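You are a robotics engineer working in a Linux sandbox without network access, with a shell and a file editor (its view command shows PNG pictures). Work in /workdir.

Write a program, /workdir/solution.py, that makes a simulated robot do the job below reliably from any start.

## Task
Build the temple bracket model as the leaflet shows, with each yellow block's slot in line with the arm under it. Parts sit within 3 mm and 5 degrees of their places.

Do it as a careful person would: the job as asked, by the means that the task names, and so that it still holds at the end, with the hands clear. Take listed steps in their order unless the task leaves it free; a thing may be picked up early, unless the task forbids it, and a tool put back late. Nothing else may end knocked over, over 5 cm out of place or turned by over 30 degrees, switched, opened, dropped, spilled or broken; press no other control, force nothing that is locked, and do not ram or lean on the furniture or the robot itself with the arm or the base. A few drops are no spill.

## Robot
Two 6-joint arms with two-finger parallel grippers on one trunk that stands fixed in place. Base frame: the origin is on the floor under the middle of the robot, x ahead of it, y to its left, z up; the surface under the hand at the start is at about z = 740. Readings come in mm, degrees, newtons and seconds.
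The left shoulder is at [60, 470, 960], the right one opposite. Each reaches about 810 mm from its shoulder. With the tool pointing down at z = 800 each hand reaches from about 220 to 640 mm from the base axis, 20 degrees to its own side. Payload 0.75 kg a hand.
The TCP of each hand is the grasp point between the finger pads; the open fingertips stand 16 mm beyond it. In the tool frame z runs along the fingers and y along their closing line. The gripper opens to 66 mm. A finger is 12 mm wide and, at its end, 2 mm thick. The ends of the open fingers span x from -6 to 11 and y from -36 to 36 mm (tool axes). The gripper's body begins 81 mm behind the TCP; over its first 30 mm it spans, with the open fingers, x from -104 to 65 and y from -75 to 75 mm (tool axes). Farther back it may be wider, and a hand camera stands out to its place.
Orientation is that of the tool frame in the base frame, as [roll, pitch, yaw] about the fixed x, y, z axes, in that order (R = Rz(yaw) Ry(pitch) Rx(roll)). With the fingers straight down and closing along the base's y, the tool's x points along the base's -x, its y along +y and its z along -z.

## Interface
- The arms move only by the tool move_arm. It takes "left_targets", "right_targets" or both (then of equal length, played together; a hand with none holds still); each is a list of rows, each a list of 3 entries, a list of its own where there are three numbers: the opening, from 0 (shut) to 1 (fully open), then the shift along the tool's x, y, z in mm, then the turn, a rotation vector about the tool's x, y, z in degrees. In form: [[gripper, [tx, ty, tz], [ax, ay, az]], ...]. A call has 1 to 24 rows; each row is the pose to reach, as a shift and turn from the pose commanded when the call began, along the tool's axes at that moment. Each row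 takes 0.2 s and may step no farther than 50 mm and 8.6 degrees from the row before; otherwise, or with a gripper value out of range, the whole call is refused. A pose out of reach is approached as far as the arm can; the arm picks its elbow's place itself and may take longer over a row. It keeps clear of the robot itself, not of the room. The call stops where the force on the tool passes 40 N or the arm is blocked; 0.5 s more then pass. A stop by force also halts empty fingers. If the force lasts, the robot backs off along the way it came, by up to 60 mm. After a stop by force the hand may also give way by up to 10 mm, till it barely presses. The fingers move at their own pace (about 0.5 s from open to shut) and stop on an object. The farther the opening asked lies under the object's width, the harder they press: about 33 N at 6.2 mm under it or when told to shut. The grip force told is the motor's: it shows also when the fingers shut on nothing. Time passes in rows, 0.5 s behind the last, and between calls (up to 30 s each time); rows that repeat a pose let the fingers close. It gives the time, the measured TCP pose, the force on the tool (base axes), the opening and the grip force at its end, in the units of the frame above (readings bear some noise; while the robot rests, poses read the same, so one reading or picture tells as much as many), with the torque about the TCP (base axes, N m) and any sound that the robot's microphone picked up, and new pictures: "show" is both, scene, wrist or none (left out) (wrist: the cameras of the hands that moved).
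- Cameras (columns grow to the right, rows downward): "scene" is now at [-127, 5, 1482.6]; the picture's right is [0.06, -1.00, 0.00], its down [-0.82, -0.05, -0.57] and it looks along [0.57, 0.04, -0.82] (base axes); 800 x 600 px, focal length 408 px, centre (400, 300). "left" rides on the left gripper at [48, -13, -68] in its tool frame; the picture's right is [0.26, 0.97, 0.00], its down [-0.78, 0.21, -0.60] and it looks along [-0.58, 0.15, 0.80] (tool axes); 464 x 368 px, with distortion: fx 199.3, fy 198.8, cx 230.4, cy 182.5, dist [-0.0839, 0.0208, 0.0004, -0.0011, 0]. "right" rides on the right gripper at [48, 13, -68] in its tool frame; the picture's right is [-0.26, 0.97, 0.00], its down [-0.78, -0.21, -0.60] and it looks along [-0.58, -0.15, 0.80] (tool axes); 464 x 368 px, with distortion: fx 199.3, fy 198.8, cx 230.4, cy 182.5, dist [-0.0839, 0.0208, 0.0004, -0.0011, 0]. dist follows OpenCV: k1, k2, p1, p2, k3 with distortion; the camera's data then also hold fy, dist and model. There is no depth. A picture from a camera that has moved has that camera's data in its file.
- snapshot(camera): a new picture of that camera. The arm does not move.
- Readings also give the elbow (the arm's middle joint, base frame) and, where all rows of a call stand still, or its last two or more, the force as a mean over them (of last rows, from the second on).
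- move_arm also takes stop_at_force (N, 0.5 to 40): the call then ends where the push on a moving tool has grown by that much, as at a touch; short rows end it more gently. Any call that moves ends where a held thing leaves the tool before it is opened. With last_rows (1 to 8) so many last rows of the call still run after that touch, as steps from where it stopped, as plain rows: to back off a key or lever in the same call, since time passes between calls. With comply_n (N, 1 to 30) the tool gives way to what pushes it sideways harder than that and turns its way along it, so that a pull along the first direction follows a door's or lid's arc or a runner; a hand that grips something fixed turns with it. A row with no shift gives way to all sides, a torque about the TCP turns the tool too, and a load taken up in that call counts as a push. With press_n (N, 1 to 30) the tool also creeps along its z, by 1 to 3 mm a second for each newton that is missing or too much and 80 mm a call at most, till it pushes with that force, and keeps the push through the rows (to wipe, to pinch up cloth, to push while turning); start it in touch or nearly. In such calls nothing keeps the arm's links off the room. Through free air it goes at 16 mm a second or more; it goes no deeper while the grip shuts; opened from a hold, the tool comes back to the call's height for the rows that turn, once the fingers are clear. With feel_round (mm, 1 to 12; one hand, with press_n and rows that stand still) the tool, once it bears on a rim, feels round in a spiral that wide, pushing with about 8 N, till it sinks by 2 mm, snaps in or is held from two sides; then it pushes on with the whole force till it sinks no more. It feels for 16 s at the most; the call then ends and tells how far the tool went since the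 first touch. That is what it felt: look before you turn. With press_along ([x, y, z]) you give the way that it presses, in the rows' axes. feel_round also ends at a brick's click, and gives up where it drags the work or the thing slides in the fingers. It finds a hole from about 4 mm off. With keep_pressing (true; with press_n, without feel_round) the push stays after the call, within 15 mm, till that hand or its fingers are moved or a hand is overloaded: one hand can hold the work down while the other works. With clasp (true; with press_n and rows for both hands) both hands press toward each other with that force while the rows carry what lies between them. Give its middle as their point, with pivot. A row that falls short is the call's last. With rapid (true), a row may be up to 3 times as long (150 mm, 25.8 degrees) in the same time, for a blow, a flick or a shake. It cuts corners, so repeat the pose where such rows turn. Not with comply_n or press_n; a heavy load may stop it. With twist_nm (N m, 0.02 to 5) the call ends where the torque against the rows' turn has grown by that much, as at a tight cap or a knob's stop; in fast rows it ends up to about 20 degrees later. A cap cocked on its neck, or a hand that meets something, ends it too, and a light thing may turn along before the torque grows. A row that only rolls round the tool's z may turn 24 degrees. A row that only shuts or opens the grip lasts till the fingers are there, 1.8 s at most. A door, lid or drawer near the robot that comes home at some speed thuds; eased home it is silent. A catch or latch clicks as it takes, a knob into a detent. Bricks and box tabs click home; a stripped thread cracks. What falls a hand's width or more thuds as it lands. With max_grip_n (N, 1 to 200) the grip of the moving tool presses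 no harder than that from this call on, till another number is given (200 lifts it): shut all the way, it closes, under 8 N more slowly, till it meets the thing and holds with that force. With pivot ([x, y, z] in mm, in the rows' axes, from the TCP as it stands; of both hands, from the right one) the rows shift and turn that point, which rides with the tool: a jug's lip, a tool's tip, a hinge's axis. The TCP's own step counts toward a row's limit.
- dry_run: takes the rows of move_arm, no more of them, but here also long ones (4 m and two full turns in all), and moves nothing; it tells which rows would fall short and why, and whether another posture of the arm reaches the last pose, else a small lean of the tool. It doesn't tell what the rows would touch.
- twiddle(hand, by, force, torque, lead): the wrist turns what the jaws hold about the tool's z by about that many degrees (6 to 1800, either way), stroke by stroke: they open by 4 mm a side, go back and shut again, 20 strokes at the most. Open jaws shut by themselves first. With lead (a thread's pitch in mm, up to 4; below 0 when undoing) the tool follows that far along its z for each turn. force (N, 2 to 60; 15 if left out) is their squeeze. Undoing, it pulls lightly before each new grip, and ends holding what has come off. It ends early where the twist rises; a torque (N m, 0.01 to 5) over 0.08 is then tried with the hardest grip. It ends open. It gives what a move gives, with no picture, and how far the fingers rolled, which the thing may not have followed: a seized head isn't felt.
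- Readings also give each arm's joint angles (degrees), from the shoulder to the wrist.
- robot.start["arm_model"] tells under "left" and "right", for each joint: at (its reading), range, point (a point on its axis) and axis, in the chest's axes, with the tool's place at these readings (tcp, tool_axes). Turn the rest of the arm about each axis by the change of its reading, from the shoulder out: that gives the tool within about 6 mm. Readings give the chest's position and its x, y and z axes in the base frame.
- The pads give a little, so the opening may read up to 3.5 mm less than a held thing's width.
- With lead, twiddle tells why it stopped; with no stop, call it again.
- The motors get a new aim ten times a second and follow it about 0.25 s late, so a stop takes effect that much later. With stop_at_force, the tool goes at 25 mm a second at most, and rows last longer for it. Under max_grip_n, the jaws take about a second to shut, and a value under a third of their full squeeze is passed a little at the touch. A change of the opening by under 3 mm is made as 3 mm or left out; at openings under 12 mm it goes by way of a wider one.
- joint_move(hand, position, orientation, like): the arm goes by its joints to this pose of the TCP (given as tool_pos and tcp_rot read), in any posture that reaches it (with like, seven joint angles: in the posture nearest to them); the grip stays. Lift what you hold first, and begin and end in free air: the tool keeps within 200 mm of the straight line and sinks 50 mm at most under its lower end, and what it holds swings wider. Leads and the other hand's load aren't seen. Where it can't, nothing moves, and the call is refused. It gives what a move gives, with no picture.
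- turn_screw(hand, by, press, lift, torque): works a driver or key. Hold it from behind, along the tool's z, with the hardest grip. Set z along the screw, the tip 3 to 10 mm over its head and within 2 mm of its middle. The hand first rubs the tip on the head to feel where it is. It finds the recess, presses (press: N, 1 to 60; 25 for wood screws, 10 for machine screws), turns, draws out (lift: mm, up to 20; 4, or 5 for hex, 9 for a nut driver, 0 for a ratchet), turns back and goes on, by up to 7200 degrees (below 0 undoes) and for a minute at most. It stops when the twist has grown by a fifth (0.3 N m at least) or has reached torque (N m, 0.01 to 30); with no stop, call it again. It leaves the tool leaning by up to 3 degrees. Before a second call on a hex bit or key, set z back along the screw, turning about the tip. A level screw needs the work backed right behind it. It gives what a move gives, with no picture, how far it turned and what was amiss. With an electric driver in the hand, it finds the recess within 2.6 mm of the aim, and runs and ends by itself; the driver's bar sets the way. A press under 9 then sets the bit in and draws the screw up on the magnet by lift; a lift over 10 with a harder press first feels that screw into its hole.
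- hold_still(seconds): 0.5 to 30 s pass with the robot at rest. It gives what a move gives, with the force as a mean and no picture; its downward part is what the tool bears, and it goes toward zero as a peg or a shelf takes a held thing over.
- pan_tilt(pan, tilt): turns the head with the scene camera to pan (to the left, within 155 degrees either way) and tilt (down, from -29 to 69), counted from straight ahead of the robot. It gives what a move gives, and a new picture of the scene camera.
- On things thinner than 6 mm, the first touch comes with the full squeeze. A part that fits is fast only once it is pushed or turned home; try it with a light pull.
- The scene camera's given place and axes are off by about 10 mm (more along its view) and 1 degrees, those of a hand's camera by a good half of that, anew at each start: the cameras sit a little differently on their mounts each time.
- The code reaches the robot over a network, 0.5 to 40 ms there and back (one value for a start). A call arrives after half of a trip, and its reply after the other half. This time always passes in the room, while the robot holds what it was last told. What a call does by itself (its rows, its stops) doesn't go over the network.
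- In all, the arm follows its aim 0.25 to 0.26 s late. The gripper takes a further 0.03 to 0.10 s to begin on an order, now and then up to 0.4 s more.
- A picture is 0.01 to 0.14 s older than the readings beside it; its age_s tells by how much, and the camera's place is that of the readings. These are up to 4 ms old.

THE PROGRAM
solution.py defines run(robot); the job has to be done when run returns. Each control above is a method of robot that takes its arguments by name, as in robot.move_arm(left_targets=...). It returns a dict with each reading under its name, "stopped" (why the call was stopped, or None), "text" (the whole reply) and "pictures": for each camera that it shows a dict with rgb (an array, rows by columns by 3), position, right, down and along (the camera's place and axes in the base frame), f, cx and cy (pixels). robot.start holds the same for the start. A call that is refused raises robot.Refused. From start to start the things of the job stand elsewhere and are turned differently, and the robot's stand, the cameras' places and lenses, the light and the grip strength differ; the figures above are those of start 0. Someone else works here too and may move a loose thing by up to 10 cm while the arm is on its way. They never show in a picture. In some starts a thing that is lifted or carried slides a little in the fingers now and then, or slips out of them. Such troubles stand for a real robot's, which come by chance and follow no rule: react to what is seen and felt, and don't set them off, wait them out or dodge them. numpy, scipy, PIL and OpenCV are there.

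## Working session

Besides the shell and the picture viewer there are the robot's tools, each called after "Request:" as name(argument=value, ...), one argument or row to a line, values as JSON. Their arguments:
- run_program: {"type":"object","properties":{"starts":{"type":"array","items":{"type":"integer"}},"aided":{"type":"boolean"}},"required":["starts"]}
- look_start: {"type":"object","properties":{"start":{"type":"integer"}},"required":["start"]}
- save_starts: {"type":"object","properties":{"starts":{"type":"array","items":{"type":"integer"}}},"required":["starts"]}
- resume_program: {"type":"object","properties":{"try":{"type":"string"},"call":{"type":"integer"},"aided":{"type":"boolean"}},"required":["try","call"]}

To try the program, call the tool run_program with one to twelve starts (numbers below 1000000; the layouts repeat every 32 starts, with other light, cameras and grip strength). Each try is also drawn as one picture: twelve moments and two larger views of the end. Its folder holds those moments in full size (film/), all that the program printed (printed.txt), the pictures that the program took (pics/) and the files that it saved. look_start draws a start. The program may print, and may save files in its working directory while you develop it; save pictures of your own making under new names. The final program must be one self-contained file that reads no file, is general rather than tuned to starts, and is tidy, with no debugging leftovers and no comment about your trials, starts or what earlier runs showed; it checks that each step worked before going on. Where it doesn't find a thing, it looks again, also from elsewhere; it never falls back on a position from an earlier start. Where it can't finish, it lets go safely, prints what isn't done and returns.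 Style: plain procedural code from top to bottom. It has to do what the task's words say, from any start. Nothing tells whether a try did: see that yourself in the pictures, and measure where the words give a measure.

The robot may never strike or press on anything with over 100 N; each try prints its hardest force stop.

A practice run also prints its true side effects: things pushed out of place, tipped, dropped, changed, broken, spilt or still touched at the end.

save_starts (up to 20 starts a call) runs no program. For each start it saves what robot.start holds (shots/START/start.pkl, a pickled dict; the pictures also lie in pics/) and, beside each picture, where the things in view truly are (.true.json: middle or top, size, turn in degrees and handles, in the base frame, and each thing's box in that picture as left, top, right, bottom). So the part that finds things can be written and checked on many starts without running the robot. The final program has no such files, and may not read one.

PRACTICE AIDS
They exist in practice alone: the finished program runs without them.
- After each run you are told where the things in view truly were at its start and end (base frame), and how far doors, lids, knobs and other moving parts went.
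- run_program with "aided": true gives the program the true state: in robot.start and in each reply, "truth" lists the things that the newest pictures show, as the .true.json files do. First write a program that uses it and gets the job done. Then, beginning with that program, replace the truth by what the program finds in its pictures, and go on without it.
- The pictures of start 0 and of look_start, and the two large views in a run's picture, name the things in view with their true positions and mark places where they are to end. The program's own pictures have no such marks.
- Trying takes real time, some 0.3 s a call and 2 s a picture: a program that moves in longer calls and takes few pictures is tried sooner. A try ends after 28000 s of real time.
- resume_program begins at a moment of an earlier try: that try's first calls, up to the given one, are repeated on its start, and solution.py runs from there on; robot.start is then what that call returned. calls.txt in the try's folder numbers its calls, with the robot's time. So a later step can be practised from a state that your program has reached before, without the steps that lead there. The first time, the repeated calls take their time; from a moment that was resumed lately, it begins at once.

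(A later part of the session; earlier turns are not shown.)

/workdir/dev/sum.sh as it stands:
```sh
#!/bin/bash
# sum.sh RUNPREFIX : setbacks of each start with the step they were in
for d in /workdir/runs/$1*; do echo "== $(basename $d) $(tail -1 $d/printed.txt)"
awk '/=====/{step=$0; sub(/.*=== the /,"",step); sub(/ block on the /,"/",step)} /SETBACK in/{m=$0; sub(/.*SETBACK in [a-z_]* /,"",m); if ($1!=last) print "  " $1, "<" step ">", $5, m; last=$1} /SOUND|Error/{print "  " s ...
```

Request:
run_program(
  starts=[50,37,64,65,66,73,77,79],
  aided=true,
)

```text
start 50: the program ran to its end; ended at 1744 s after 1224 calls; force stops 0; side effects: none; picture: runs/029_start50/film.png
truly, at the start (base frame, mm): red column middle [320.0, -145.0, 789.0], turned -90.0 degrees; capital block middle [304.0, -243.0, 754.0], turned -90.0 degrees; short blue arm middle [286.0, 45.0, 753.0], turned -93.0 degrees; short green arm middle [296.0, 249.0, 753.0], turned -84.0 degrees; bearing block middle [404.0, -67.0, 749.0], turned -120.0 degrees; bearing block middle [368.0, -204.0, 749.0], turned -91.0 degrees; bearing block middle [402.0, -266.0, 749.0], turned -80.0 degrees; bearing block middle [388.0, -327.0, 749.0], turned -97.0 degrees; middle blue arm middle [349.0, 188.0, 753.0], turned -90.0 degrees; middle green arm middle [412.0, 271.0, 753.0], turned -112.0 degrees; bearing block middle [504.0, -96.0, 749.0], turned -104.0 degrees; bearing block middle [483.0, -169.0, 749.0], turned -84.0 degrees; bearing block middle [589.0, -158.0, 749.0], turned -97.0 degrees; bearing block middle [478.0, -306.0, 749.0], turned -63.0 degrees; long blue arm middle [504.0, 291.0, 753.0], turned -96.0 degrees; long green arm middle [603.0, 281.0,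 753.0], turned -92.0 degrees
truly, at the end (base frame, mm): red column middle [470.0, 30.0, 795.0], turned -90.0 degrees; capital block middle [470.0, 30.0, 842.0], turned -90.0 degrees; short blue arm middle [470.0, 31.0, 858.0], turned -90.0 degrees; short green arm middle [470.0, 30.0, 858.0], turned 180.0 degrees; bearing block middle [471.0, 103.0, 904.0], turned 90.0 degrees; bearing block middle [574.0, 31.0, 934.0], turned 0.0 degrees; bearing block middle [367.0, 31.0, 934.0], turned -180.0 degrees; middle blue arm middle [471.0, 31.0, 888.0], turned -90.0 degrees; middle green arm middle [471.0, 31.0, 888.0], turned 0.0 degrees; bearing block middle [470.0, -9.0, 874.0], turned -90.0 degrees; bearing block middle [431.0, 31.0, 874.0], turned 180.0 degrees; bearing block middle [543.0, 31.0, 904.0], turned 0.0 degrees; bearing block middle [471.0, -73.0, 934.0], turned -89.0 degrees; long blue arm middle [471.0, 31.0, 918.0], turned 90.0 degrees; long green arm middle [471.0, 31.0, 918.0], turned 0.0 degrees; bearing block middle [471.0, 135.0, 934.0], turned 90.0 degrees
the column 1 has slipped out of the fingers; looking again
the column 1 is not where it was; looking again
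the column 1 is not where it was; looking again
the column 1 is not where it was; looking again
the column 1 is not where it was; looking again
the left hand has no free way; looking again
the left hand has no free way; looking again
the model is built
placed 20 calls 1224 cpu 265

start 37: the program ran to its end; ended at 1271 s after 945 calls; force stops 0; side effects: none; picture: runs/029_start37/film.png
truly, at the start (base frame, mm): red column middle [320.0, -145.0, 789.0], turned -90.0 degrees; capital block middle [350.0, -224.0, 754.0], turned -102.0 degrees; short blue arm middle [302.0, 41.0, 753.0], turned -98.0 degrees; short green arm middle [260.0, 243.0, 753.0], turned -90.0 degrees; bearing block middle [367.0, -15.0, 749.0], turned -102.0 degrees; bearing block middle [435.0, -101.0, 749.0], turned -53.0 degrees; bearing block middle [422.0, -238.0, 749.0], turned -81.0 degrees; bearing block middle [362.0, -301.0, 749.0], turned -92.0 degrees; middle blue arm middle [339.0, 283.0, 753.0], turned -92.0 degrees; middle green arm middle [393.0, 186.0, 753.0], turned -96.0 degrees; bearing block middle [552.0, -90.0, 749.0], turned -122.0 degrees; bearing block middle [440.0, -152.0, 749.0], turned -85.0 degrees; bearing block middle [590.0, -244.0, 749.0], turned -69.0 degrees; bearing block middle [472.0, -359.0, 749.0], turned -101.0 degrees; long blue arm middle [443.0, 297.0, 753.0], turned -95.0 degrees; long green arm middle [512.0, 340.0, 753.0], turned -103.0 degrees
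truly, at the end (base frame, mm): red column middle [470.0, 30.0, 795.0], turned 0.0 degrees; capital block middle [470.0, 30.0, 842.0], turned 0.0 degrees; short blue arm middle [470.0, 31.0, 858.0], turned -90.0 degrees; short green arm middle [470.0, 31.0, 858.0], turned 0.0 degrees; bearing block middle [469.0, -9.0, 874.0], turned -90.0 degrees; bearing block middle [509.0, 30.0, 874.0], turned 0.0 degrees; bearing block middle [468.0, -42.0, 904.0], turned -90.0 degrees; bearing block middle [572.0, 29.0, 934.0], turned -1.0 degrees; middle blue arm middle [469.0, 30.0, 888.0], turned -90.0 degrees; middle green arm middle [469.0, 30.0, 888.0], turned 0.0 degrees; bearing block middle [470.0, 70.0, 874.0], turned -90.0 degrees; bearing block middle [430.0, 30.0, 874.0], turned 180.0 degrees; bearing block middle [469.0, 102.0, 904.0], turned 90.0 degrees; bearing block middle [470.0, 133.0, 934.0], turned 90.0 degrees; long blue arm middle [469.0, 29.0, 918.0], turned -90.0 degrees; long green arm middle [468.0, 30.0, 918.0], turned 180.0 degrees
the short blue 1 has slipped out of the fingers; looking again
the block 3 is not where it was; looking again
the block 1 has slipped out of the fingers; looking again
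no grasp on the block is free; looking again
no grasp on the block is free; looking again
no grasp on the block is free; looking again
no grasp on the block is free; looking again
no grasp on the block is free; looking again
no grasp on the block is free; looking again
no grasp on the block is free; looking again
no grasp on the block is free; looking again
no grasp on the block is free; looking again
not done: the near block on the long green
placed 19 calls 945 cpu 170

start 64: the program ran to its end; ended at 1494 s after 1182 calls; force stops 0; side effects: none; picture: runs/029_start64/film.png
truly, at the start (base frame, mm): red column middle [370.0, -95.0, 789.0], turned -90.0 degrees; capital block middle [401.0, -238.0, 754.0], turned -98.0 degrees; short blue arm middle [310.0, 70.0, 753.0], turned -85.0 degrees; short green arm middle [320.0, 279.0, 753.0], turned -75.0 degrees; bearing block middle [418.0, -5.0, 749.0], turned -80.0 degrees; bearing block middle [411.0, -175.0, 749.0], turned -65.0 degrees; bearing block middle [465.0, -191.0, 749.0], turned -95.0 degrees; bearing block middle [462.0, -236.0, 749.0], turned -92.0 degrees; middle blue arm middle [387.0, 232.0, 753.0], turned -91.0 degrees; middle green arm middle [437.0, 305.0, 753.0], turned -93.0 degrees; bearing block middle [500.0, -102.0, 749.0], turned -91.0 degrees; bearing block middle [520.0, -152.0, 749.0], turned -84.0 degrees; bearing block middle [437.0, -107.0, 749.0], turned -66.0 degrees; bearing block middle [437.0, -321.0, 749.0], turned -68.0 degrees; long blue arm middle [506.0, 393.0, 753.0], turned -85.0 degrees; long green arm middle [637.0, 323.0, 753.0], turned -55.0 degrees
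truly, at the end (base frame, mm): red column middle [520.0, 80.0, 795.0], turned 0.0 degrees; capital block middle [520.0, 80.0, 842.0], turned -89.0 degrees; short blue arm middle [521.0, 81.0, 858.0], turned -90.0 degrees; bearing block middle [521.0, 41.0, 874.0], turned 90.0 degrees; bearing block middle [450.0, 80.0, 904.0], turned 1.0 degrees; bearing block middle [521.0, 151.0, 904.0], turned 90.0 degrees; bearing block middle [522.0, -24.0, 934.0], turned 91.0 degrees; middle blue arm middle [521.0, 80.0, 888.0], turned -90.0 degrees; bearing block middle [521.0, 120.0, 874.0], turned 90.0 degrees; bearing block middle [593.0, 81.0, 904.0], turned -179.0 degrees; bearing block middle [481.0, 80.0, 874.0], turned 1.0 degrees; bearing block middle [419.0, 79.0, 934.0], turned -180.0 degrees; long blue arm middle [522.0, 80.0, 918.0], turned -90.0 degrees; long green arm middle [522.0, 80.0, 918.0], turned 0.0 degrees; bearing block middle [522.0, 8.0, 904.0], turned -90.0 degrees; bearing block middle [626.0, 80.0, 934.0], turned -180.0 degrees
the short green 1 has slipped out of the fingers; looking again
the block 1 has slipped out of the fingers; looking again
the model is built
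placed 20 calls 1182 cpu 206

start 65: the program ran to its end; ended at 2145 s after 2083 calls; force stops 0; side effects: none; picture: runs/029_start65/film.png
truly, at the start (base frame, mm): red column middle [320.0, -145.0, 789.0], turned -90.0 degrees; capital block middle [324.0, -268.0, 754.0], turned -88.0 degrees; short blue arm middle [370.0, 28.0, 753.0], turned -104.0 degrees; short green arm middle [350.0, 160.0, 753.0], turned -104.0 degrees; bearing block middle [496.0, -96.0, 749.0], turned -87.0 degrees; bearing block middle [428.0, -94.0, 749.0], turned -58.0 degrees; bearing block middle [401.0, -202.0, 749.0], turned -68.0 degrees; bearing block middle [381.0, -361.0, 749.0], turned -93.0 degrees; middle blue arm middle [341.0, 315.0, 753.0], turned -97.0 degrees; middle green arm middle [401.0, 292.0, 753.0], turned -90.0 degrees; bearing block middle [603.0, -118.0, 749.0], turned -94.0 degrees; bearing block middle [478.0, -188.0, 749.0], turned -115.0 degrees; bearing block middle [417.0, -300.0, 749.0], turned -67.0 degrees; bearing block middle [467.0, -315.0, 749.0], turned -89.0 degrees; long blue arm middle [450.0, 260.0, 753.0], turned -91.0 degrees; long green arm middle [530.0, 238.0, 753.0], turned -75.0 degrees
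truly, at the end (base frame, mm): red column middle [470.0, 30.0, 795.0], turned 0.0 degrees; capital block middle [470.0, 30.0, 842.0], turned -90.0 degrees; short blue arm middle [471.0, 30.0, 858.0], turned -90.0 degrees; short green arm middle [471.0, 30.0, 858.0], turned 180.0 degrees; bearing block middle [471.0, -10.0, 874.0], turned -90.0 degrees; bearing block middle [471.0, 70.0, 874.0], turned 90.0 degrees; bearing block middle [470.0, -43.0, 904.0], turned 90.0 degrees; bearing block middle [367.0, 30.0, 934.0], turned 180.0 degrees; middle blue arm middle [470.0, 29.0, 888.0], turned -90.0 degrees; middle green arm middle [470.0, 29.0, 888.0], turned 0.0 degrees; bearing block middle [431.0, 30.0, 874.0], turned 180.0 degrees; bearing block middle [542.0, 29.0, 904.0], turned 180.0 degrees; bearing block middle [470.0, 101.0, 904.0], turned -90.0 degrees; bearing block middle [574.0, 29.0, 934.0], turned 180.0 degrees; long blue arm middle [470.0, 29.0, 918.0], turned -90.0 degrees; long green arm middle [471.0, 30.0, 918.0], turned 0.0 degrees
the block 2 has slipped out of the fingers; looking again
the middle blue 1 has slipped out of the fingers; looking again
the middle green 1 does not go into its joint; looking again
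the middle green 1 does not go into its joint; looking again
the middle green 1 does not go into its joint; looking again
the middle green 1 does not go into its joint; looking again
the middle green 1 has slipped out of the fingers; looking again
the right hand does not get to its place; looking again
the model is built
placed 20 calls 2083 cpu 304

start 66: the program ran to its end; ended at 1235 s after 1014 calls; force stops 0; side effects: none; picture: runs/029_start66/film.png
truly, at the start (base frame, mm): red column middle [320.0, -245.0, 789.0], turned -90.0 degrees; capital block middle [293.0, -370.0, 754.0], turned -98.0 degrees; short blue arm middle [284.0, 18.0, 753.0], turned -85.0 degrees; short green arm middle [260.0, 144.0, 753.0], turned -89.0 degrees; bearing block middle [426.0, -222.0, 749.0], turned -82.0 degrees; bearing block middle [381.0, -320.0, 749.0], turned -109.0 degrees; bearing block middle [410.0, -376.0, 749.0], turned -103.0 degrees; bearing block middle [324.0, -445.0, 749.0], turned -65.0 degrees; middle blue arm middle [345.0, 161.0, 753.0], turned -90.0 degrees; middle green arm middle [399.0, 135.0, 753.0], turned -102.0 degrees; bearing block middle [590.0, -242.0, 749.0], turned -105.0 degrees; bearing block middle [596.0, -324.0, 749.0], turned -81.0 degrees; bearing block middle [442.0, -326.0, 749.0], turned -97.0 degrees; bearing block middle [387.0, -456.0, 749.0], turned -92.0 degrees; long blue arm middle [466.0, 187.0, 753.0], turned -96.0 degrees; long green arm middle [537.0, 232.0, 753.0], turned -84.0 degrees
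truly, at the end (base frame, mm): red column middle [470.0, -70.0, 795.0], turned -180.0 degrees; capital block middle [470.0, -70.0, 842.0], turned 0.0 degrees; short blue arm middle [470.0, -69.0, 858.0], turned -90.0 degrees; short green arm middle [471.0, -69.0, 858.0], turned 180.0 degrees; bearing block middle [510.0, -69.0, 874.0], turned 180.0 degrees; bearing block middle [471.0, 3.0, 904.0], turned -90.0 degrees; bearing block middle [472.0, -173.0, 934.0], turned 90.0 degrees; bearing block middle [368.0, -69.0, 934.0], turned 180.0 degrees; middle blue arm middle [470.0, -69.0, 888.0], turned -90.0 degrees; middle green arm middle [471.0, -69.0, 888.0], turned 0.0 degrees; bearing block middle [471.0, -29.0, 874.0], turned -90.0 degrees; bearing block middle [399.0, -69.0, 904.0], turned 0.0 degrees; bearing block middle [471.0, -141.0, 904.0], turned -90.0 degrees; bearing block middle [471.0, 35.0, 934.0], turned 90.0 degrees; long blue arm middle [471.0, -69.0, 918.0], turned -90.0 degrees; long green arm middle [472.0, -69.0, 918.0], turned -180.0 degrees
the left hand does not get to its place; looking again
the block 1 has slipped out of the fingers; looking again
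the long blue 1 has slipped out of the fingers; looking again
the model is built
placed 20 calls 1014 cpu 150

start 73: the program ran to its end; ended at 3147 s after 2331 calls; force stops 0; side effects: none; picture: runs/029_start73/film.png
truly, at the start (base frame, mm): red column middle [370.0, -95.0, 789.0], turned -90.0 degrees; capital block middle [392.0, -188.0, 754.0], turned -76.0 degrees; short blue arm middle [374.0, 143.0, 753.0], turned -83.0 degrees; short green arm middle [345.0, 330.0, 753.0], turned -79.0 degrees; bearing block middle [348.0, 8.0, 749.0], turned -62.0 degrees; bearing block middle [467.0, -85.0, 749.0], turned -119.0 degrees; bearing block middle [463.0, -137.0, 749.0], turned -80.0 degrees; bearing block middle [432.0, -276.0, 749.0], turned -84.0 degrees; middle blue arm middle [396.0, 324.0, 753.0], turned -88.0 degrees; middle green arm middle [443.0, 277.0, 753.0], turned -93.0 degrees; bearing block middle [609.0, -41.0, 749.0], turned -55.0 degrees; bearing block middle [532.0, -67.0, 749.0], turned -59.0 degrees; bearing block middle [508.0, -220.0, 749.0], turned -59.0 degrees; bearing block middle [520.0, -284.0, 749.0], turned -104.0 degrees; long blue arm middle [492.0, 331.0, 753.0], turned -91.0 degrees; long green arm middle [550.0, 325.0, 753.0], turned -94.0 degrees
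truly, at the end (base frame, mm): red column middle [520.0, 80.0, 795.0], turned 1.0 degrees; capital block middle [520.0, 80.0, 842.0], turned 4.0 degrees; short blue arm middle [520.0, 81.0, 858.0], turned -86.0 degrees; short green arm middle [345.0, 330.0, 753.0], turned -79.0 degrees; bearing block middle [348.0, 8.0, 749.0], turned -62.0 degrees; bearing block middle [467.0, -85.0, 749.0], turned -119.0 degrees; bearing block middle [463.0, -137.0, 749.0], turned -80.0 degrees; bearing block middle [432.0, -276.0, 749.0], turned -84.0 degrees; middle blue arm middle [396.0, 324.0, 753.0], turned -88.0 degrees; middle green arm middle [348.0, 94.0, 753.0], turned -150.0 degrees; bearing block middle [609.0, -41.0, 749.0], turned -55.0 degrees; bearing block middle [532.0, -67.0, 749.0], turned -59.0 degrees; bearing block middle [508.0, -220.0, 749.0], turned -59.0 degrees; bearing block middle [520.0, -284.0, 749.0], turned -104.0 degrees; long blue arm middle [492.0, 331.0, 753.0], turned -91.0 degrees; long green arm middle [550.0, 325.0, 753.0], turned -94.0 degrees
the short green 1 is not seen in the fingers; looking again
the short green 1 does not go into its joint; looking again
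the short green 1 does not go into its joint; looking again
the short green 1 does not go into its joint; looking again
the short green 1 does not go into its joint; looking again
the short green 1 does not go into its joint; looking again
the short green 1 is not seen in the fingers; looking again
the short green 1 does not go into its joint; looking again
the short green 1 is not seen in the fingers; looking again
not done: the short green, the far block on the short green, the right block on the short blue, the left block on the short blue, the near block on the short green, the middle blue, the middle green, the far block on the middle green, the right block on the middle blue, the left block on the middle blue, the near block on the middle green, the long blue, the long green, the far block on the long green, the right block on the long blue, the left block on the long blue, the near block on the long green
placed 3 calls 2331 cpu 350

start 77: the program ran to its end; ended at 1136 s after 932 calls; force stops 0; side effects: none; picture: runs/029_start77/film.png
truly, at the start (base frame, mm): red column middle [320.0, -345.0, 789.0], turned -90.0 degrees; capital block middle [334.0, -433.0, 754.0], turned -105.0 degrees; short blue arm middle [317.0, -144.0, 753.0], turned -122.0 degrees; short green arm middle [299.0, 75.0, 753.0], turned -87.0 degrees; bearing block middle [478.0, -260.0, 749.0], turned -87.0 degrees; bearing block middle [419.0, -362.0, 749.0], turned -63.0 degrees; bearing block middle [415.0, -433.0, 749.0], turned -93.0 degrees; bearing block middle [329.0, -525.0, 749.0], turned -74.0 degrees; middle blue arm middle [346.0, 74.0, 753.0], turned -86.0 degrees; middle green arm middle [393.0, 107.0, 753.0], turned -93.0 degrees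; bearing block middle [568.0, -288.0, 749.0], turned -86.0 degrees; bearing block middle [394.0, -297.0, 749.0], turned -103.0 degrees; bearing block middle [597.0, -348.0, 749.0], turned -123.0 degrees; bearing block middle [484.0, -448.0, 749.0], turned -91.0 degrees; long blue arm middle [485.0, 98.0, 753.0], turned -86.0 degrees; long green arm middle [576.0, -29.0, 753.0], turned -84.0 degrees
truly, at the end (base frame, mm): red column middle [470.0, -170.0, 795.0], turned 0.0 degrees; capital block middle [470.0, -170.0, 842.0], turned 0.0 degrees; short blue arm middle [471.0, -169.0, 858.0], turned -90.0 degrees; short green arm middle [471.0, -169.0, 858.0], turned 0.0 degrees; bearing block middle [511.0, -169.0, 874.0], turned 180.0 degrees; bearing block middle [472.0, -240.0, 904.0], turned -90.0 degrees; bearing block middle [399.0, -168.0, 904.0], turned 0.0 degrees; bearing block middle [369.0, -168.0, 934.0], turned -180.0 degrees; middle blue arm middle [471.0, -169.0, 888.0], turned -90.0 degrees; middle green arm middle [471.0, -168.0, 888.0], turned 180.0 degrees; bearing block middle [471.0, -129.0, 874.0], turned 90.0 degrees; bearing block middle [471.0, -209.0, 874.0], turned -90.0 degrees; bearing block middle [471.0, -97.0, 904.0], turned -90.0 degrees; bearing block middle [576.0, -168.0, 934.0], turned 180.0 degrees; long blue arm middle [472.0, -169.0, 918.0], turned -90.0 degrees; long green arm middle [472.0, -168.0, 918.0], turned 0.0 degrees
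the short green 1 has slipped out of the fingers; looking again
the block 1 has slipped out of the fingers; looking again
the model is built
placed 20 calls 932 cpu 147

start 79: the program ran to its end; ended at 1113 s after 775 calls; force stops 0; side effects: none; picture: runs/029_start79/film.png
truly, at the start (base frame, mm): red column middle [320.0, -145.0, 789.0], turned -90.0 degrees; capital block middle [301.0, -247.0, 754.0], turned -116.0 degrees; short blue arm middle [357.0, -34.0, 753.0], turned -99.0 degrees; short green arm middle [294.0, 277.0, 753.0], turned -88.0 degrees; bearing block middle [283.0, -57.0, 749.0], turned -127.0 degrees; bearing block middle [418.0, -152.0, 749.0], turned -90.0 degrees; bearing block middle [387.0, -232.0, 749.0], turned -112.0 degrees; bearing block middle [383.0, -321.0, 749.0], turned -116.0 degrees; middle blue arm middle [344.0, 239.0, 753.0], turned -95.0 degrees; middle green arm middle [398.0, 232.0, 753.0], turned -84.0 degrees; bearing block middle [555.0, -61.0, 749.0], turned -95.0 degrees; bearing block middle [457.0, -208.0, 749.0], turned -109.0 degrees; bearing block middle [452.0, -270.0, 749.0], turned -89.0 degrees; bearing block middle [595.0, -196.0, 749.0], turned -62.0 degrees; long blue arm middle [450.0, 303.0, 753.0], turned -95.0 degrees; long green arm middle [513.0, 260.0, 753.0], turned -96.0 degrees
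truly, at the end (base frame, mm): red column middle [470.0, 30.0, 795.0], turned 0.0 degrees; capital block middle [470.0, 30.0, 842.0], turned -179.0 degrees; short blue arm middle [420.0, -105.0, 748.0], turned 158.0 degrees; short green arm middle [452.0, -94.0, 759.0], turned 150.0 degrees; bearing block middle [374.0, -198.0, 754.0], turned -5.0 degrees; bearing block middle [445.0, -47.0, 749.0], turned 73.0 degrees; bearing block middle [387.0, -232.0, 749.0], turned -111.0 degrees; bearing block middle [383.0, -321.0, 749.0], turned -116.0 degrees; middle blue arm middle [501.0, -143.0, 753.0], turned -83.0 degrees; middle green arm middle [501.0, -143.0, 753.0], turned 9.0 degrees; bearing block middle [482.0, -35.0, 754.0], turned -73.0 degrees; bearing block middle [364.0, -118.0, 749.0], turned -151.0 degrees; bearing block middle [452.0, -270.0, 749.0], turned -89.0 degrees; bearing block middle [410.0, -136.0, 754.0], turned -179.0 degrees; long blue arm middle [450.0, 303.0, 753.0], turned -95.0 degrees; long green arm middle [513.0, 260.0, 753.0], turned -96.0 degrees
the short blue 1 has slipped out of the fingers; looking again
the right block on the middle blue is not seen in its place; looking again
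the right block on the middle blue is not seen in its place; looking again
no grasp on the short blue is free; looking again
no grasp on the short blue is free; looking again
no grasp on the short blue is free; looking again
no grasp on the short blue is free; looking again
no grasp on the short blue is free; looking again
no grasp on the short blue is free; looking again
no grasp on the short blue is free; looking again
no grasp on the short blue is free; looking again
not done: the short blue, the short green, the far block on the short green, the right block on the short blue, the left block on the short blue, the near block on the short green, the middle blue, the middle green, the far block on the middle green, the right block on the middle blue, the left block on the middle blue, the near block on the middle green, the long blue, the long green, the far block on the long green, the right block on the long blue, the left block on the long blue, the near block on the long green
placed 2 calls 775 cpu 155
```

```bash
cd /workdir && ls && wc -l src/*.py && dev/sum.sh 029 2>&1 | head -150
```

```text
dev
e_tmp.py
pics
runs
shots
solution.py
src
src_c5
src_c6
src_c7
start0
  353 src/p0.py
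  408 src/p1.py
  216 src/p2.py
  273 src/p3.py
  258 src/p4.py
  142 src/p5.py
  196 src/p6.py
 1846 total
== 029_start37 placed 19 calls 945 cpu 170
  [125 176] SOUND DROPPED short blue 1 [-160.7   48.2  141.5]
  [126 <short blue> travel the short blue 1 has slipped out of the fingers
  [362 <near/short green> pick the block 3 is not where it was
  [556 730] SOUND DROPPED block 1 [ 158.6 -163.8  155.8]
  [557 <right/middle blue> travel the block 1 has slipped out of the fingers
  [933 <near/long green> build_step no grasp on the block is free
  [938 <near/long green> build_step no grasp on the block is free
  [939 <near/long green> build_step no grasp on the block is free
== 029_start50 placed 20 calls 1224 cpu 265
  [85 166] SOUND ['heard: thud']
  [85 166] SOUND DROPPED column 1 [-142.5 -160.3  180.1]
  [86 <column> travel the column 1 has slipped out of the fingers
  [96 <column> pick the column 1 is not where it was
  [104 <column> pick the column 1 is not where it was
  [112 <column> pick the column 1 is not where it was
  [120 <column> pick the column 1 is not where it was
  [976 <far/long green> travel the left hand has no free way
== 029_start64 placed 20 calls 1182 cpu 206
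  [174 264] SOUND ['heard: thud']
  [174 264] SOUND DROPPED short green 1 [-99.5  46.1 236.7]
  [175 <short green> travel the short green 1 has slipped out of the fingers
  [923 1169] SOUND DROPPED block 1 [-170.9 -120.5  138.9]
  [924 <far/long green> travel the block 1 has slipped out of the fingers
== 029_start65 placed 20 calls 2083 cpu 304
  [286 380] SOUND ['heard: thud']
  [286 380] SOUND DROPPED block 2 [-139.8  -67.   239.4]
  [287 <left/short blue> travel the block 2 has slipped out of the fingers
  [367 507] SOUND DROPPED middle blue 1 [-111.8  296.5  179.5]
  [368 <middle blue> travel the middle blue 1 has slipped out of the fingers
  [681 <middle green> insert the middle green 1 does not go into its joint
  [850 <middle green> insert the middle green 1 does not go into its joint
  [1028 <middle green> insert the middle green 1 does not go into its joint
== 029_start66 placed 20 calls 1014 cpu 150
  [469 <middle green> insert the left hand does not get to its place
  [647 775] SOUND ['heard: thud']
  [647 775] SOUND DROPPED block 1 [-71.8   1.7 206.5]
  [648 <near/middle green> travel the block 1 has slipped out of the fingers
  [699 847] SOUND ['heard: thud']
  [699 847] SOUND DROPPED long blue 1 [  3.4 284.1 235.5]
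  [700 <long blue> travel the long blue 1 has slipped out of the fingers
== 029_start73 placed 3 calls 2331 cpu 350
  [289 <short green> insert the short green 1 is not seen in the fingers
  [576 <short green> insert the short green 1 does not go into its joint
  [814 <short green> insert the short green 1 does not go into its joint
  [1045 <short green> insert the short green 1 does not go into its joint
  [1351 <short green> insert the short green 1 does not go into its joint
  [1681 <short green> insert the short green 1 does not go into its joint
  [1812 <short green> pick the short green 1 is not seen in the fingers
  [2201 <short green> insert the short green 1 does not go into its joint
== 029_start77 placed 20 calls 932 cpu 147
  [142 190] SOUND ['heard: thud']
  [142 190] SOUND DROPPED short green 1 [-165.4  210.   159.2]
  [143 <short green> travel the short green 1 has slipped out of the fingers
  [808 1002] SOUND DROPPED block 1 [ -38.8 -385.2  115.6]
  [809 <left/long blue> travel the block 1 has slipped out of the fingers
== 029_start79 placed 2 calls 775 cpu 155
  [140 181] SOUND DROPPED short blue 1 [-116.  -100.5  120.1]
  [141 <short blue> travel the short blue 1 has slipped out of the fingers
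  [572 <right/middle blue> seated the right block on the middle blue is not seen in its place
  [711 976] SOUND ['heard: thud, thud, thud']
  [717 981] SOUND ['heard: thud']
  [724 <right/middle blue> seated the right block on the middle blue is not seen in its place
  [766 <short blue> build_step no grasp on the short blue is free
  [769 <short blue> build_step no grasp on the short blue is free
```

```bash
cd /workdir && cat src/p0.py
```

```text
"""Builds the temple bracket model with two arms.

The program keeps a map of solids (WORLD): the parts, the base, the leaflet and the two hands. Every picture
of a hand camera is explained by fitting the edges of these solids, which also tells where the hands truly
are. Lengths are in mm, angles in degrees, and a pose is a 4 x 4 matrix.
"""
import itertools

import cv2
import numpy as np
from scipy.linalg import block_diag
from scipy.spatial import ConvexHull
from scipy.spatial.transform import Rotation

TABLE = 740.0
HANDS = ('left', 'right')
WORLD = {}


# ---------------------------------------------------------------- poses

def pose(shift=(0, 0, 0), turn=(0, 0, 0)):
    """A pose from a shift and a rotation vector or matrix."""
    T = np.eye(4)
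    T[:3, 3] = shift
    T[:3, :3] = cv2.Rodrigues(np.radians(np.array(turn, float)))[0] if np.ndim(turn) == 1 else turn
    return T


def yawed(angle):
    return pose(turn=(0, 0, angle))


def pitched(angle):
    return pose(turn=(0, angle, 0))


def raised(T, height):
    return pose((0, 0, height)) @ T


def inverse(T):
    return pose(-T[:3, :3].T @ T[:3, 3], T[:3, :3].T)


def apply(T, points):
    return np.asarray(points, float) @ T[:3, :3].T + T[:3, 3]


def as_vector(T):
    return np.r_[T[:3, 3], Rotation.from_matrix(T[:3, :3]).as_rotvec(degrees=True)]


def as_pose(vector):
    return pose(vector[:3], vector[3:])


def length(vector):
    return np.linalg.norm(vector, axis=-1)


def offset_from(T, goal):
    """The shift and the turn that take T to the goal, in the base's axes."""
    return np.r_[goal[:3, 3] - T[:3, 3], as_vector(goal @ inverse(T))[3:]]


def within(T, goal, slack):
    """Whether T is closer to the goal than `slack`: sideways, in height and in angle."""
    off = offset_from(T, goal)
    return (np.array([length(off[:2]), abs(off[2]), length(off[3:])]) < slack).all()


def first(entry):
    return entry[0]


# ---------------------------------------------------------------- shapes, each a union of convex pieces

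def loft(*levels):
    """Corners of rectangles, each given as (z, half width) or as (z, x from, x to, y from, y to)."""
    corners = []
    for z, *sides in levels:
        x0, x1, y0, y1 = sides if len(sides) == 4 else (-sides[0], sides[0]) * 2
        corners += [(x0, y0, z), (x1, y0, z), (x1, y1, z), (x0, y1, z)]
    return np.array(corners, float)


def box(x0, x1, y0, y1, z0, z1):
    return loft((z0, x0, x1, y0, y1), (z1, x0, x1, y0, y1))


def around(piece, count):
    return [apply(yawed(360 / count * k), piece) for k in range(count)]


def plate(half, radius, height):
    corner = [(half - radius * (1 - np.cos(a)), half - radius * (1 - np.sin(a)), z)
              for a in (0, np.pi / 4, np.pi / 2) for z in (0, height)]
    return np.vstack(around(corner, 4))


def arm_pieces(half, notch_on_top):
    notch = [(9.65, 20), (8.35, 18.7), (8.35, 0)] if notch_on_top else [(8.35, 20), (8.35, 1.3), (9.65, 0)]
    side = [(half - 23.3, 0), (half - 13.7, 1.3), (half - 5.7, 4.4), (half, 11), (half, 20)] + notch
    wing = np.array([(x, y, z) for y in (-8, 8) for x, z in side])
    peg = loft((20, 3.5), (24.7, 3.5), (26, 2.2)) + (half - 12, 0, 0)
    return around(wing, 2) + around(peg, 2) + [box(-8.35, 8.35, -8, 8, *((0, 10) if notch_on_top else (10, 20)))]


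def solid(pieces, colour=None, pitch=1.2):
    """Face planes and sample points along the edges of a shape."""
    planes, points, along, normals = [], [], [], []
    for corners in pieces:
        faces = ConvexHull(corners).equations
        faces = faces[np.unique(faces.round(4) + 0.0, axis=0, return_index=True)[1]]
        planes.append(faces)
        touches = abs(corners @ faces[:, :3].T + faces[:, 3]) < 1e-3
        for i, j in itertools.combinations(range(len(corners)), 2):
            shared = faces[touches[i] & touches[j], :3]
            if len(shared) >= 2:
                edge = corners[j] - corners[i]
                count = int(np.ceil(length(edge) / pitch))
                points += [corners[i] + edge * (k + 0.5) / count for k in range(count)]
                along += [edge / length(edge)] * count
                normals += [shared[:2]] * count
    corners = np.vstack(pieces)
    low, high = corners.min(0), corners.max(0)
    return dict(pieces=pieces, colour=colour, planes=planes, points=np.array(points), along=np.array(along),
                normals=np.array(normals), rank=np.arange(len(points)) * 0.618 % 1, low=low, high=high,
                skin=np.vstack([corners, points[::4]]), middle=(low + high) / 2, radius=length(high - low) / 2)


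BASE_TOP, HOLDER_TOP, COLUMN_FOOT, COLUMN_TOP = 27.3, 21.3, 16.4, 77.0
ARM_HALVES = {'short': 52, 'middle': 84, 'long': 116}
PARTS = {'column': 1, 'capital': 1, 'block': 12,
         **{f'{size} {colour}': 1 for size in ARM_HALVES for colour in ('blue', 'green')}}
FINGERTIP = np.array([(-2.6, 0, 16), (7.3, 0, 16), (-2.6, 1.8, 16), (7.3, 1.8, 16),
                      (-19.2, 4.6, -30), (14.0, 4.6, -30), (-19.2, 22.2, -30), (16.4, 22.2, -30)])
FINGER_ROOT = loft((-30, -19.2, 17, 4.6, 23), (-40, -23, 19.5, 5.5, 28), (-81, -34, 19.5, 9, 30))
SHAPES = {
    'base': solid([plate(55, 5, 8.5), loft((8.5, 32.3), (BASE_TOP, 26.4))], 'grey'),
    'holder': solid([plate(28, 5.5, 3), box(-16.2, 16.2, -16.2, 16.2, 3, HOLDER_TOP)], 'grey'),
    'column': solid([loft((0, 8.9), (1.5, 10.4), (COLUMN_FOOT, 10.4)),
                     np.vstack(around([(18, 0, COLUMN_FOOT), (16.55, 0, 76), (15.8, 0, COLUMN_TOP)], 32)),
                     loft((COLUMN_TOP, 7), (86.5, 7), (88, 5.5))], 'red'),
    'capital': solid([loft((0, 17), (12, 24), (17, 24))] + around(
        loft((17, 8.35, 24, 8.35, 24), (27.5, 8.35, 24, 8.35, 24), (29, 9.85, 24, 9.85, 24)), 4), 'orange'),
    'block': solid([loft((0, 10.5), (6.5, 14), (10, 14))] + around(
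        loft((10, -14, 14, 8.35, 14), (16.5, -14, 14, 8.35, 14), (18, -14, 14, 9.85, 14)), 2), 'yellow'),
    **{f'{size} {colour}': solid(arm_pieces(half, colour == 'blue'), colour)
       for size, half in ARM_HALVES.items() for colour in ('blue', 'green')},
    'leaflet': solid([loft((0, -8, 190, -220, 220), (6, -8, 190, -220, 220), (265, 143, 160, -220, 220))], pitch=3),
    'table': solid([box(100, 1100, -800, 800, -30, 0)], pitch=100),
    'finger +': solid([FINGERTIP, FINGER_ROOT], pitch=0.8),
    'finger -': solid([FINGERTIP * (1, -1, 1), FINGER_ROOT * (1, -1, 1)], pitch=0.8),
    'fingertips': solid([(FINGERTIP + (0, 33, 0)) * (1, side, 1) for side in (1, -1)], 'dark', 0.8),
    'palm': solid([box(-42, 36, -80, 80, -135, -77), box(-113, -42, -28, 28, -155, -77),
                   box(-35, 35, -42, 42, -230, -135)], pitch=2.5),
    'camera': solid([box(-16, 16, -16, 16, -30, 3)], pitch=1.5),
    'forearm': solid([box(-32, 32, -32, 32, -300, 0)], pitch=3),
}
SHAPES['fingertips']['rank'][SHAPES['fingertips']['points'][:, 2] < -24] = np.inf


def symmetries(kind):
    return [yawed(angle) for angle in range(0, 360, 90 if kind in ('column', 'capital') else 180)]


def rests(kind):
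    """The ways in which a part can lie on the table, upright first."""
    tilts = {'block': (61.7, 90), 'capital': (59.7, 90), 'column': (91.4,)}.get(kind, (90,))
    turns = {'block': (0, 90), 'column': range(0, 90, 15)}.get(kind, (0,))
    tipped = [pose(turn=(tilt, 0, 0)) @ yawed(turn) for tilt in tilts for turn in turns]
    return [np.eye(4)] + tipped + [pose(turn=(180, 0, 0))] * (kind != 'column')


def aligned(T, own, axis):
    """T, turned just enough for the nearest of its `own` directions to lie along an axis of its frame."""
    directions = own @ T[:3, :3].T
    cross = np.cross(directions[directions[:, axis].argmax()], np.eye(3)[axis])
    turn = cross * np.degrees(np.arcsin(length(cross))) / max(length(cross), 1e-9)
    return pose(T[:3, 3], pose(turn=turn)[:3, :3] @ T[:3, :3])


def levelled(kind, T):
    """T with the part lying flat on the table."""
    T = aligned(T, np.array([(rest @ turn)[2, :3] for rest in rests(kind) for turn in symmetries(kind)]), 2)
    return raised(T, TABLE - apply(T, SHAPES[kind]['skin'])[:, 2].min())


def is_upright(T):
    return T[2, 2] > 0.9


def grip_width(kind, grasp):
    """How wide a part is between the fingers, with the tool at pose `grasp` on it."""
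    widths = {'column': 34, 'capital': 48, 'block': 28 * abs(grasp[:2, 1]).sum()}
    return widths.get(kind, 20 if abs(grasp[2, 1]) > 0.7 else 16)


def gap(movers, obstacles, enough):
    """The least distance between two lists of (shape, pose), or `enough` where it is larger."""
    middles = np.array([apply(T, shape['middle']) for shape, T in obstacles])
    radii = np.array([shape['radius'] for shape, _ in obstacles])
    least = enough
    for mover, where in movers:
        apart = length(middles - apply(where, mover['middle'])) - radii - mover['radius']
        for obstacle, T in itertools.compress(obstacles, apart < least):
            between = inverse(T) @ where
            for one, other, M in ((mover, obstacle, between), (obstacle, mover, inverse(between))):
                points = apply(M, one['skin'])
                points = points[((points > other['low'] - least) & (points < other['high'] + least)).all(1)]
                if len(points):
                    least = min(least, *((points @ f[:, :3].T + f[:, 3]).max(1).min() for f in other['planes']))
                if least < 0:
                    return least
    return least


# ---------------------------------------------------------------- the arms' geometry

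UPPER_ARM, FOREARM, WRIST = 305.9, 300.0, 199.8
JOINT_LOW = np.array([-170, -85, 9, -165, 10, -168])
JOINT_HIGH = np.array([170, 80.3, 155, 165, 121, 168])
DOWN = pitched(180)
HAND_OUTLINE = np.vstack([loft((16, -6, 11, -36, 36), (-30, -20, 17, -55, 55), (-81, -42, 36, -75, 75)),
                          box(-104, 65, -25, 25, -125, -81), box(30, 65, -25, 25, -81, -55),
                          box(-36, 36, -40, 40, -165, -140)])


def forearm_pose(hand, joints):
    return (pose(WORLD[hand]['shoulder'], (0, 0, joints[0])) @ pitched(joints[1])
            @ pose((0, 0, UPPER_ARM), (0, joints[2], 0)) @ pose((0, 0, FOREARM), (0, 0, joints[3])))


def forward(hand, joints):
    """The tool's pose at these joint angles, as the robot reads it."""
    return forearm_pose(hand, joints) @ pitched(joints[4]) @ pose((0, 0, WRIST), (0, 0, joints[5]))


def backward(hand, T):
    """The joint angles for a read pose; out of reach, the elbow comes out straight."""
    wrist = apply(T, (0, 0, -WRIST)) - WORLD[hand]['shoulder']
    bend = np.arccos(np.clip((wrist @ wrist - UPPER_ARM ** 2 - FOREARM ** 2) / (2 * UPPER_ARM * FOREARM), -1, 1))
    lean = (np.arctan2(length(wrist[:2]), wrist[2])
            - np.arctan2(FOREARM * np.sin(bend), UPPER_ARM + FOREARM * np.cos(bend)))
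    waist, lean, bend = np.degrees([np.arctan2(wrist[1], wrist[0]), lean, bend])
    M = (yawed(waist) @ pitched(lean + bend))[:3, :3].T @ T[:3, :3]
    last = np.arctan2(M[1, 2], M[0, 2]), np.arccos(np.clip(M[2, 2], -1, 1)), np.arctan2(M[2, 1], -M[2, 0])
    return np.r_[waist, lean, bend, np.degrees(last)]


def true_tool(hand, joints, offset=0):
    """Where the tool truly is. An arm's 15 errors: six at its joints, three at its shoulder, six at its tool."""
    error = WORLD[hand]['error'] + offset
    return pose(error[6:9]) @ forward(hand, joints + error[:6]) @ as_pose(error[9:])


def joints_for(hand, T):
    """The joint readings at which the tool is truly at T."""
    error = WORLD[hand]['error']
    return backward(hand, pose(-error[6:9]) @ T @ inverse(as_pose(error[9:]))) - error[:6]


def meets_trunk(hand, joints, points=HAND_OUTLINE):
    """Whether points that ride on the tool come too close to the robot's own body."""
    x, _, z = apply(forward(hand, joints), points).T
    return ((x < 184) & (z < 853)).any()


def strain(hand, T):
    """How awkward a tool pose is for an arm; infinite where it can't be reached."""
    joints = joints_for(hand, T)
    room = np.minimum(joints - JOINT_LOW, JOINT_HIGH - joints)
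    if room.min() < 0 or meets_trunk(hand, joints):
        return np.inf
    return (np.maximum(0, 1 - room / (20, 8, 31, 120, 25, 40)) ** 2).sum()


# ---------------------------------------------------------------- the map

def add_thing(kind, on, home, play, name=None):
    """Enters a thing that rests at pose `home` on another one (None: the table), give or take `play`.

    On the table and in a hand the play counts along their axes, elsewhere along the thing's own.
    """
    name = name or next(n for n in (f'{kind} {k}' for k in itertools.count(1)) if n not in WORLD)
    axes = np.kron(np.eye(2), home[:3, :3] if on is None or on in HANDS else np.eye(3))
    WORLD[name] = dict(kind=kind, shape=SHAPES[kind], on=on, home=home, offset=np.zeros(6),
                       doubt=axes.T @ np.diag(np.square(play) + 1e-6) @ axes)
    return name


LEANING_PLAY = np.array([7, 7, 7, 10, 10, 10.0])


def table_play(shift, turn):
    return shift, shift, 0.15, 0.15, 0.15, turn


def pose_of(name, extra=0):
    if name is None:
        return np.eye(4)
    thing = WORLD[name]
    if name in HANDS:
        return true_tool(name, thing['joints'], thing['offset'] + extra)
    return pose_of(thing['on']) @ thing['home'] @ as_pose(thing['offset'] + extra)


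def lineage(name):
    """A thing and all that carries it."""
    return [] if name is None else [name] + lineage(WORLD[name]['on'])


def things():
    return [name for name in WORLD if name not in HANDS]


def held_by(hand):
    return [name for name in things() if WORLD[name]['on'] == hand]


def loose_parts():
    return [name for name in things() if WORLD[name]['on'] is None and WORLD[name]['kind'] in PARTS]


def forget(part):
    """Takes a part out of the map, with all that it carries, unless a hand holds it."""
    if WORLD[part]['on'] not in HANDS:
        for name in [name for name in things() if part in lineage(name)]:
            del WORLD[name]


def bodies_of(names):
    return [(WORLD[name]['shape'], pose_of(name)) for name in names]


def gripper_bodies(hand, T, width):
    """Fingers, palm and camera with the tool at T."""
    return [(SHAPES['finger +'], T @ pose((0, width / 2, 0))), (SHAPES['finger -'], T @ pose((0, -width / 2, 0))),
            (SHAPES['palm'], T), (SHAPES['camera'], T @ WORLD[hand]['mount'])]


def hand_bodies(hand, T=None, width=None):
    """Gripper and forearm with the tool at T (left out: as they are now)."""
    T = pose_of(hand) if T is None else T
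    joints = joints_for(hand, T)
    forearm = T @ inverse(forward(hand, joints)) @ forearm_pose(hand, joints)
    return gripper_bodies(hand, T, width or WORLD[hand]['width']) + [(SHAPES['forearm'], forearm)]


def other_hand(hand):
    return HANDS[1 - HANDS.index(hand)]
```

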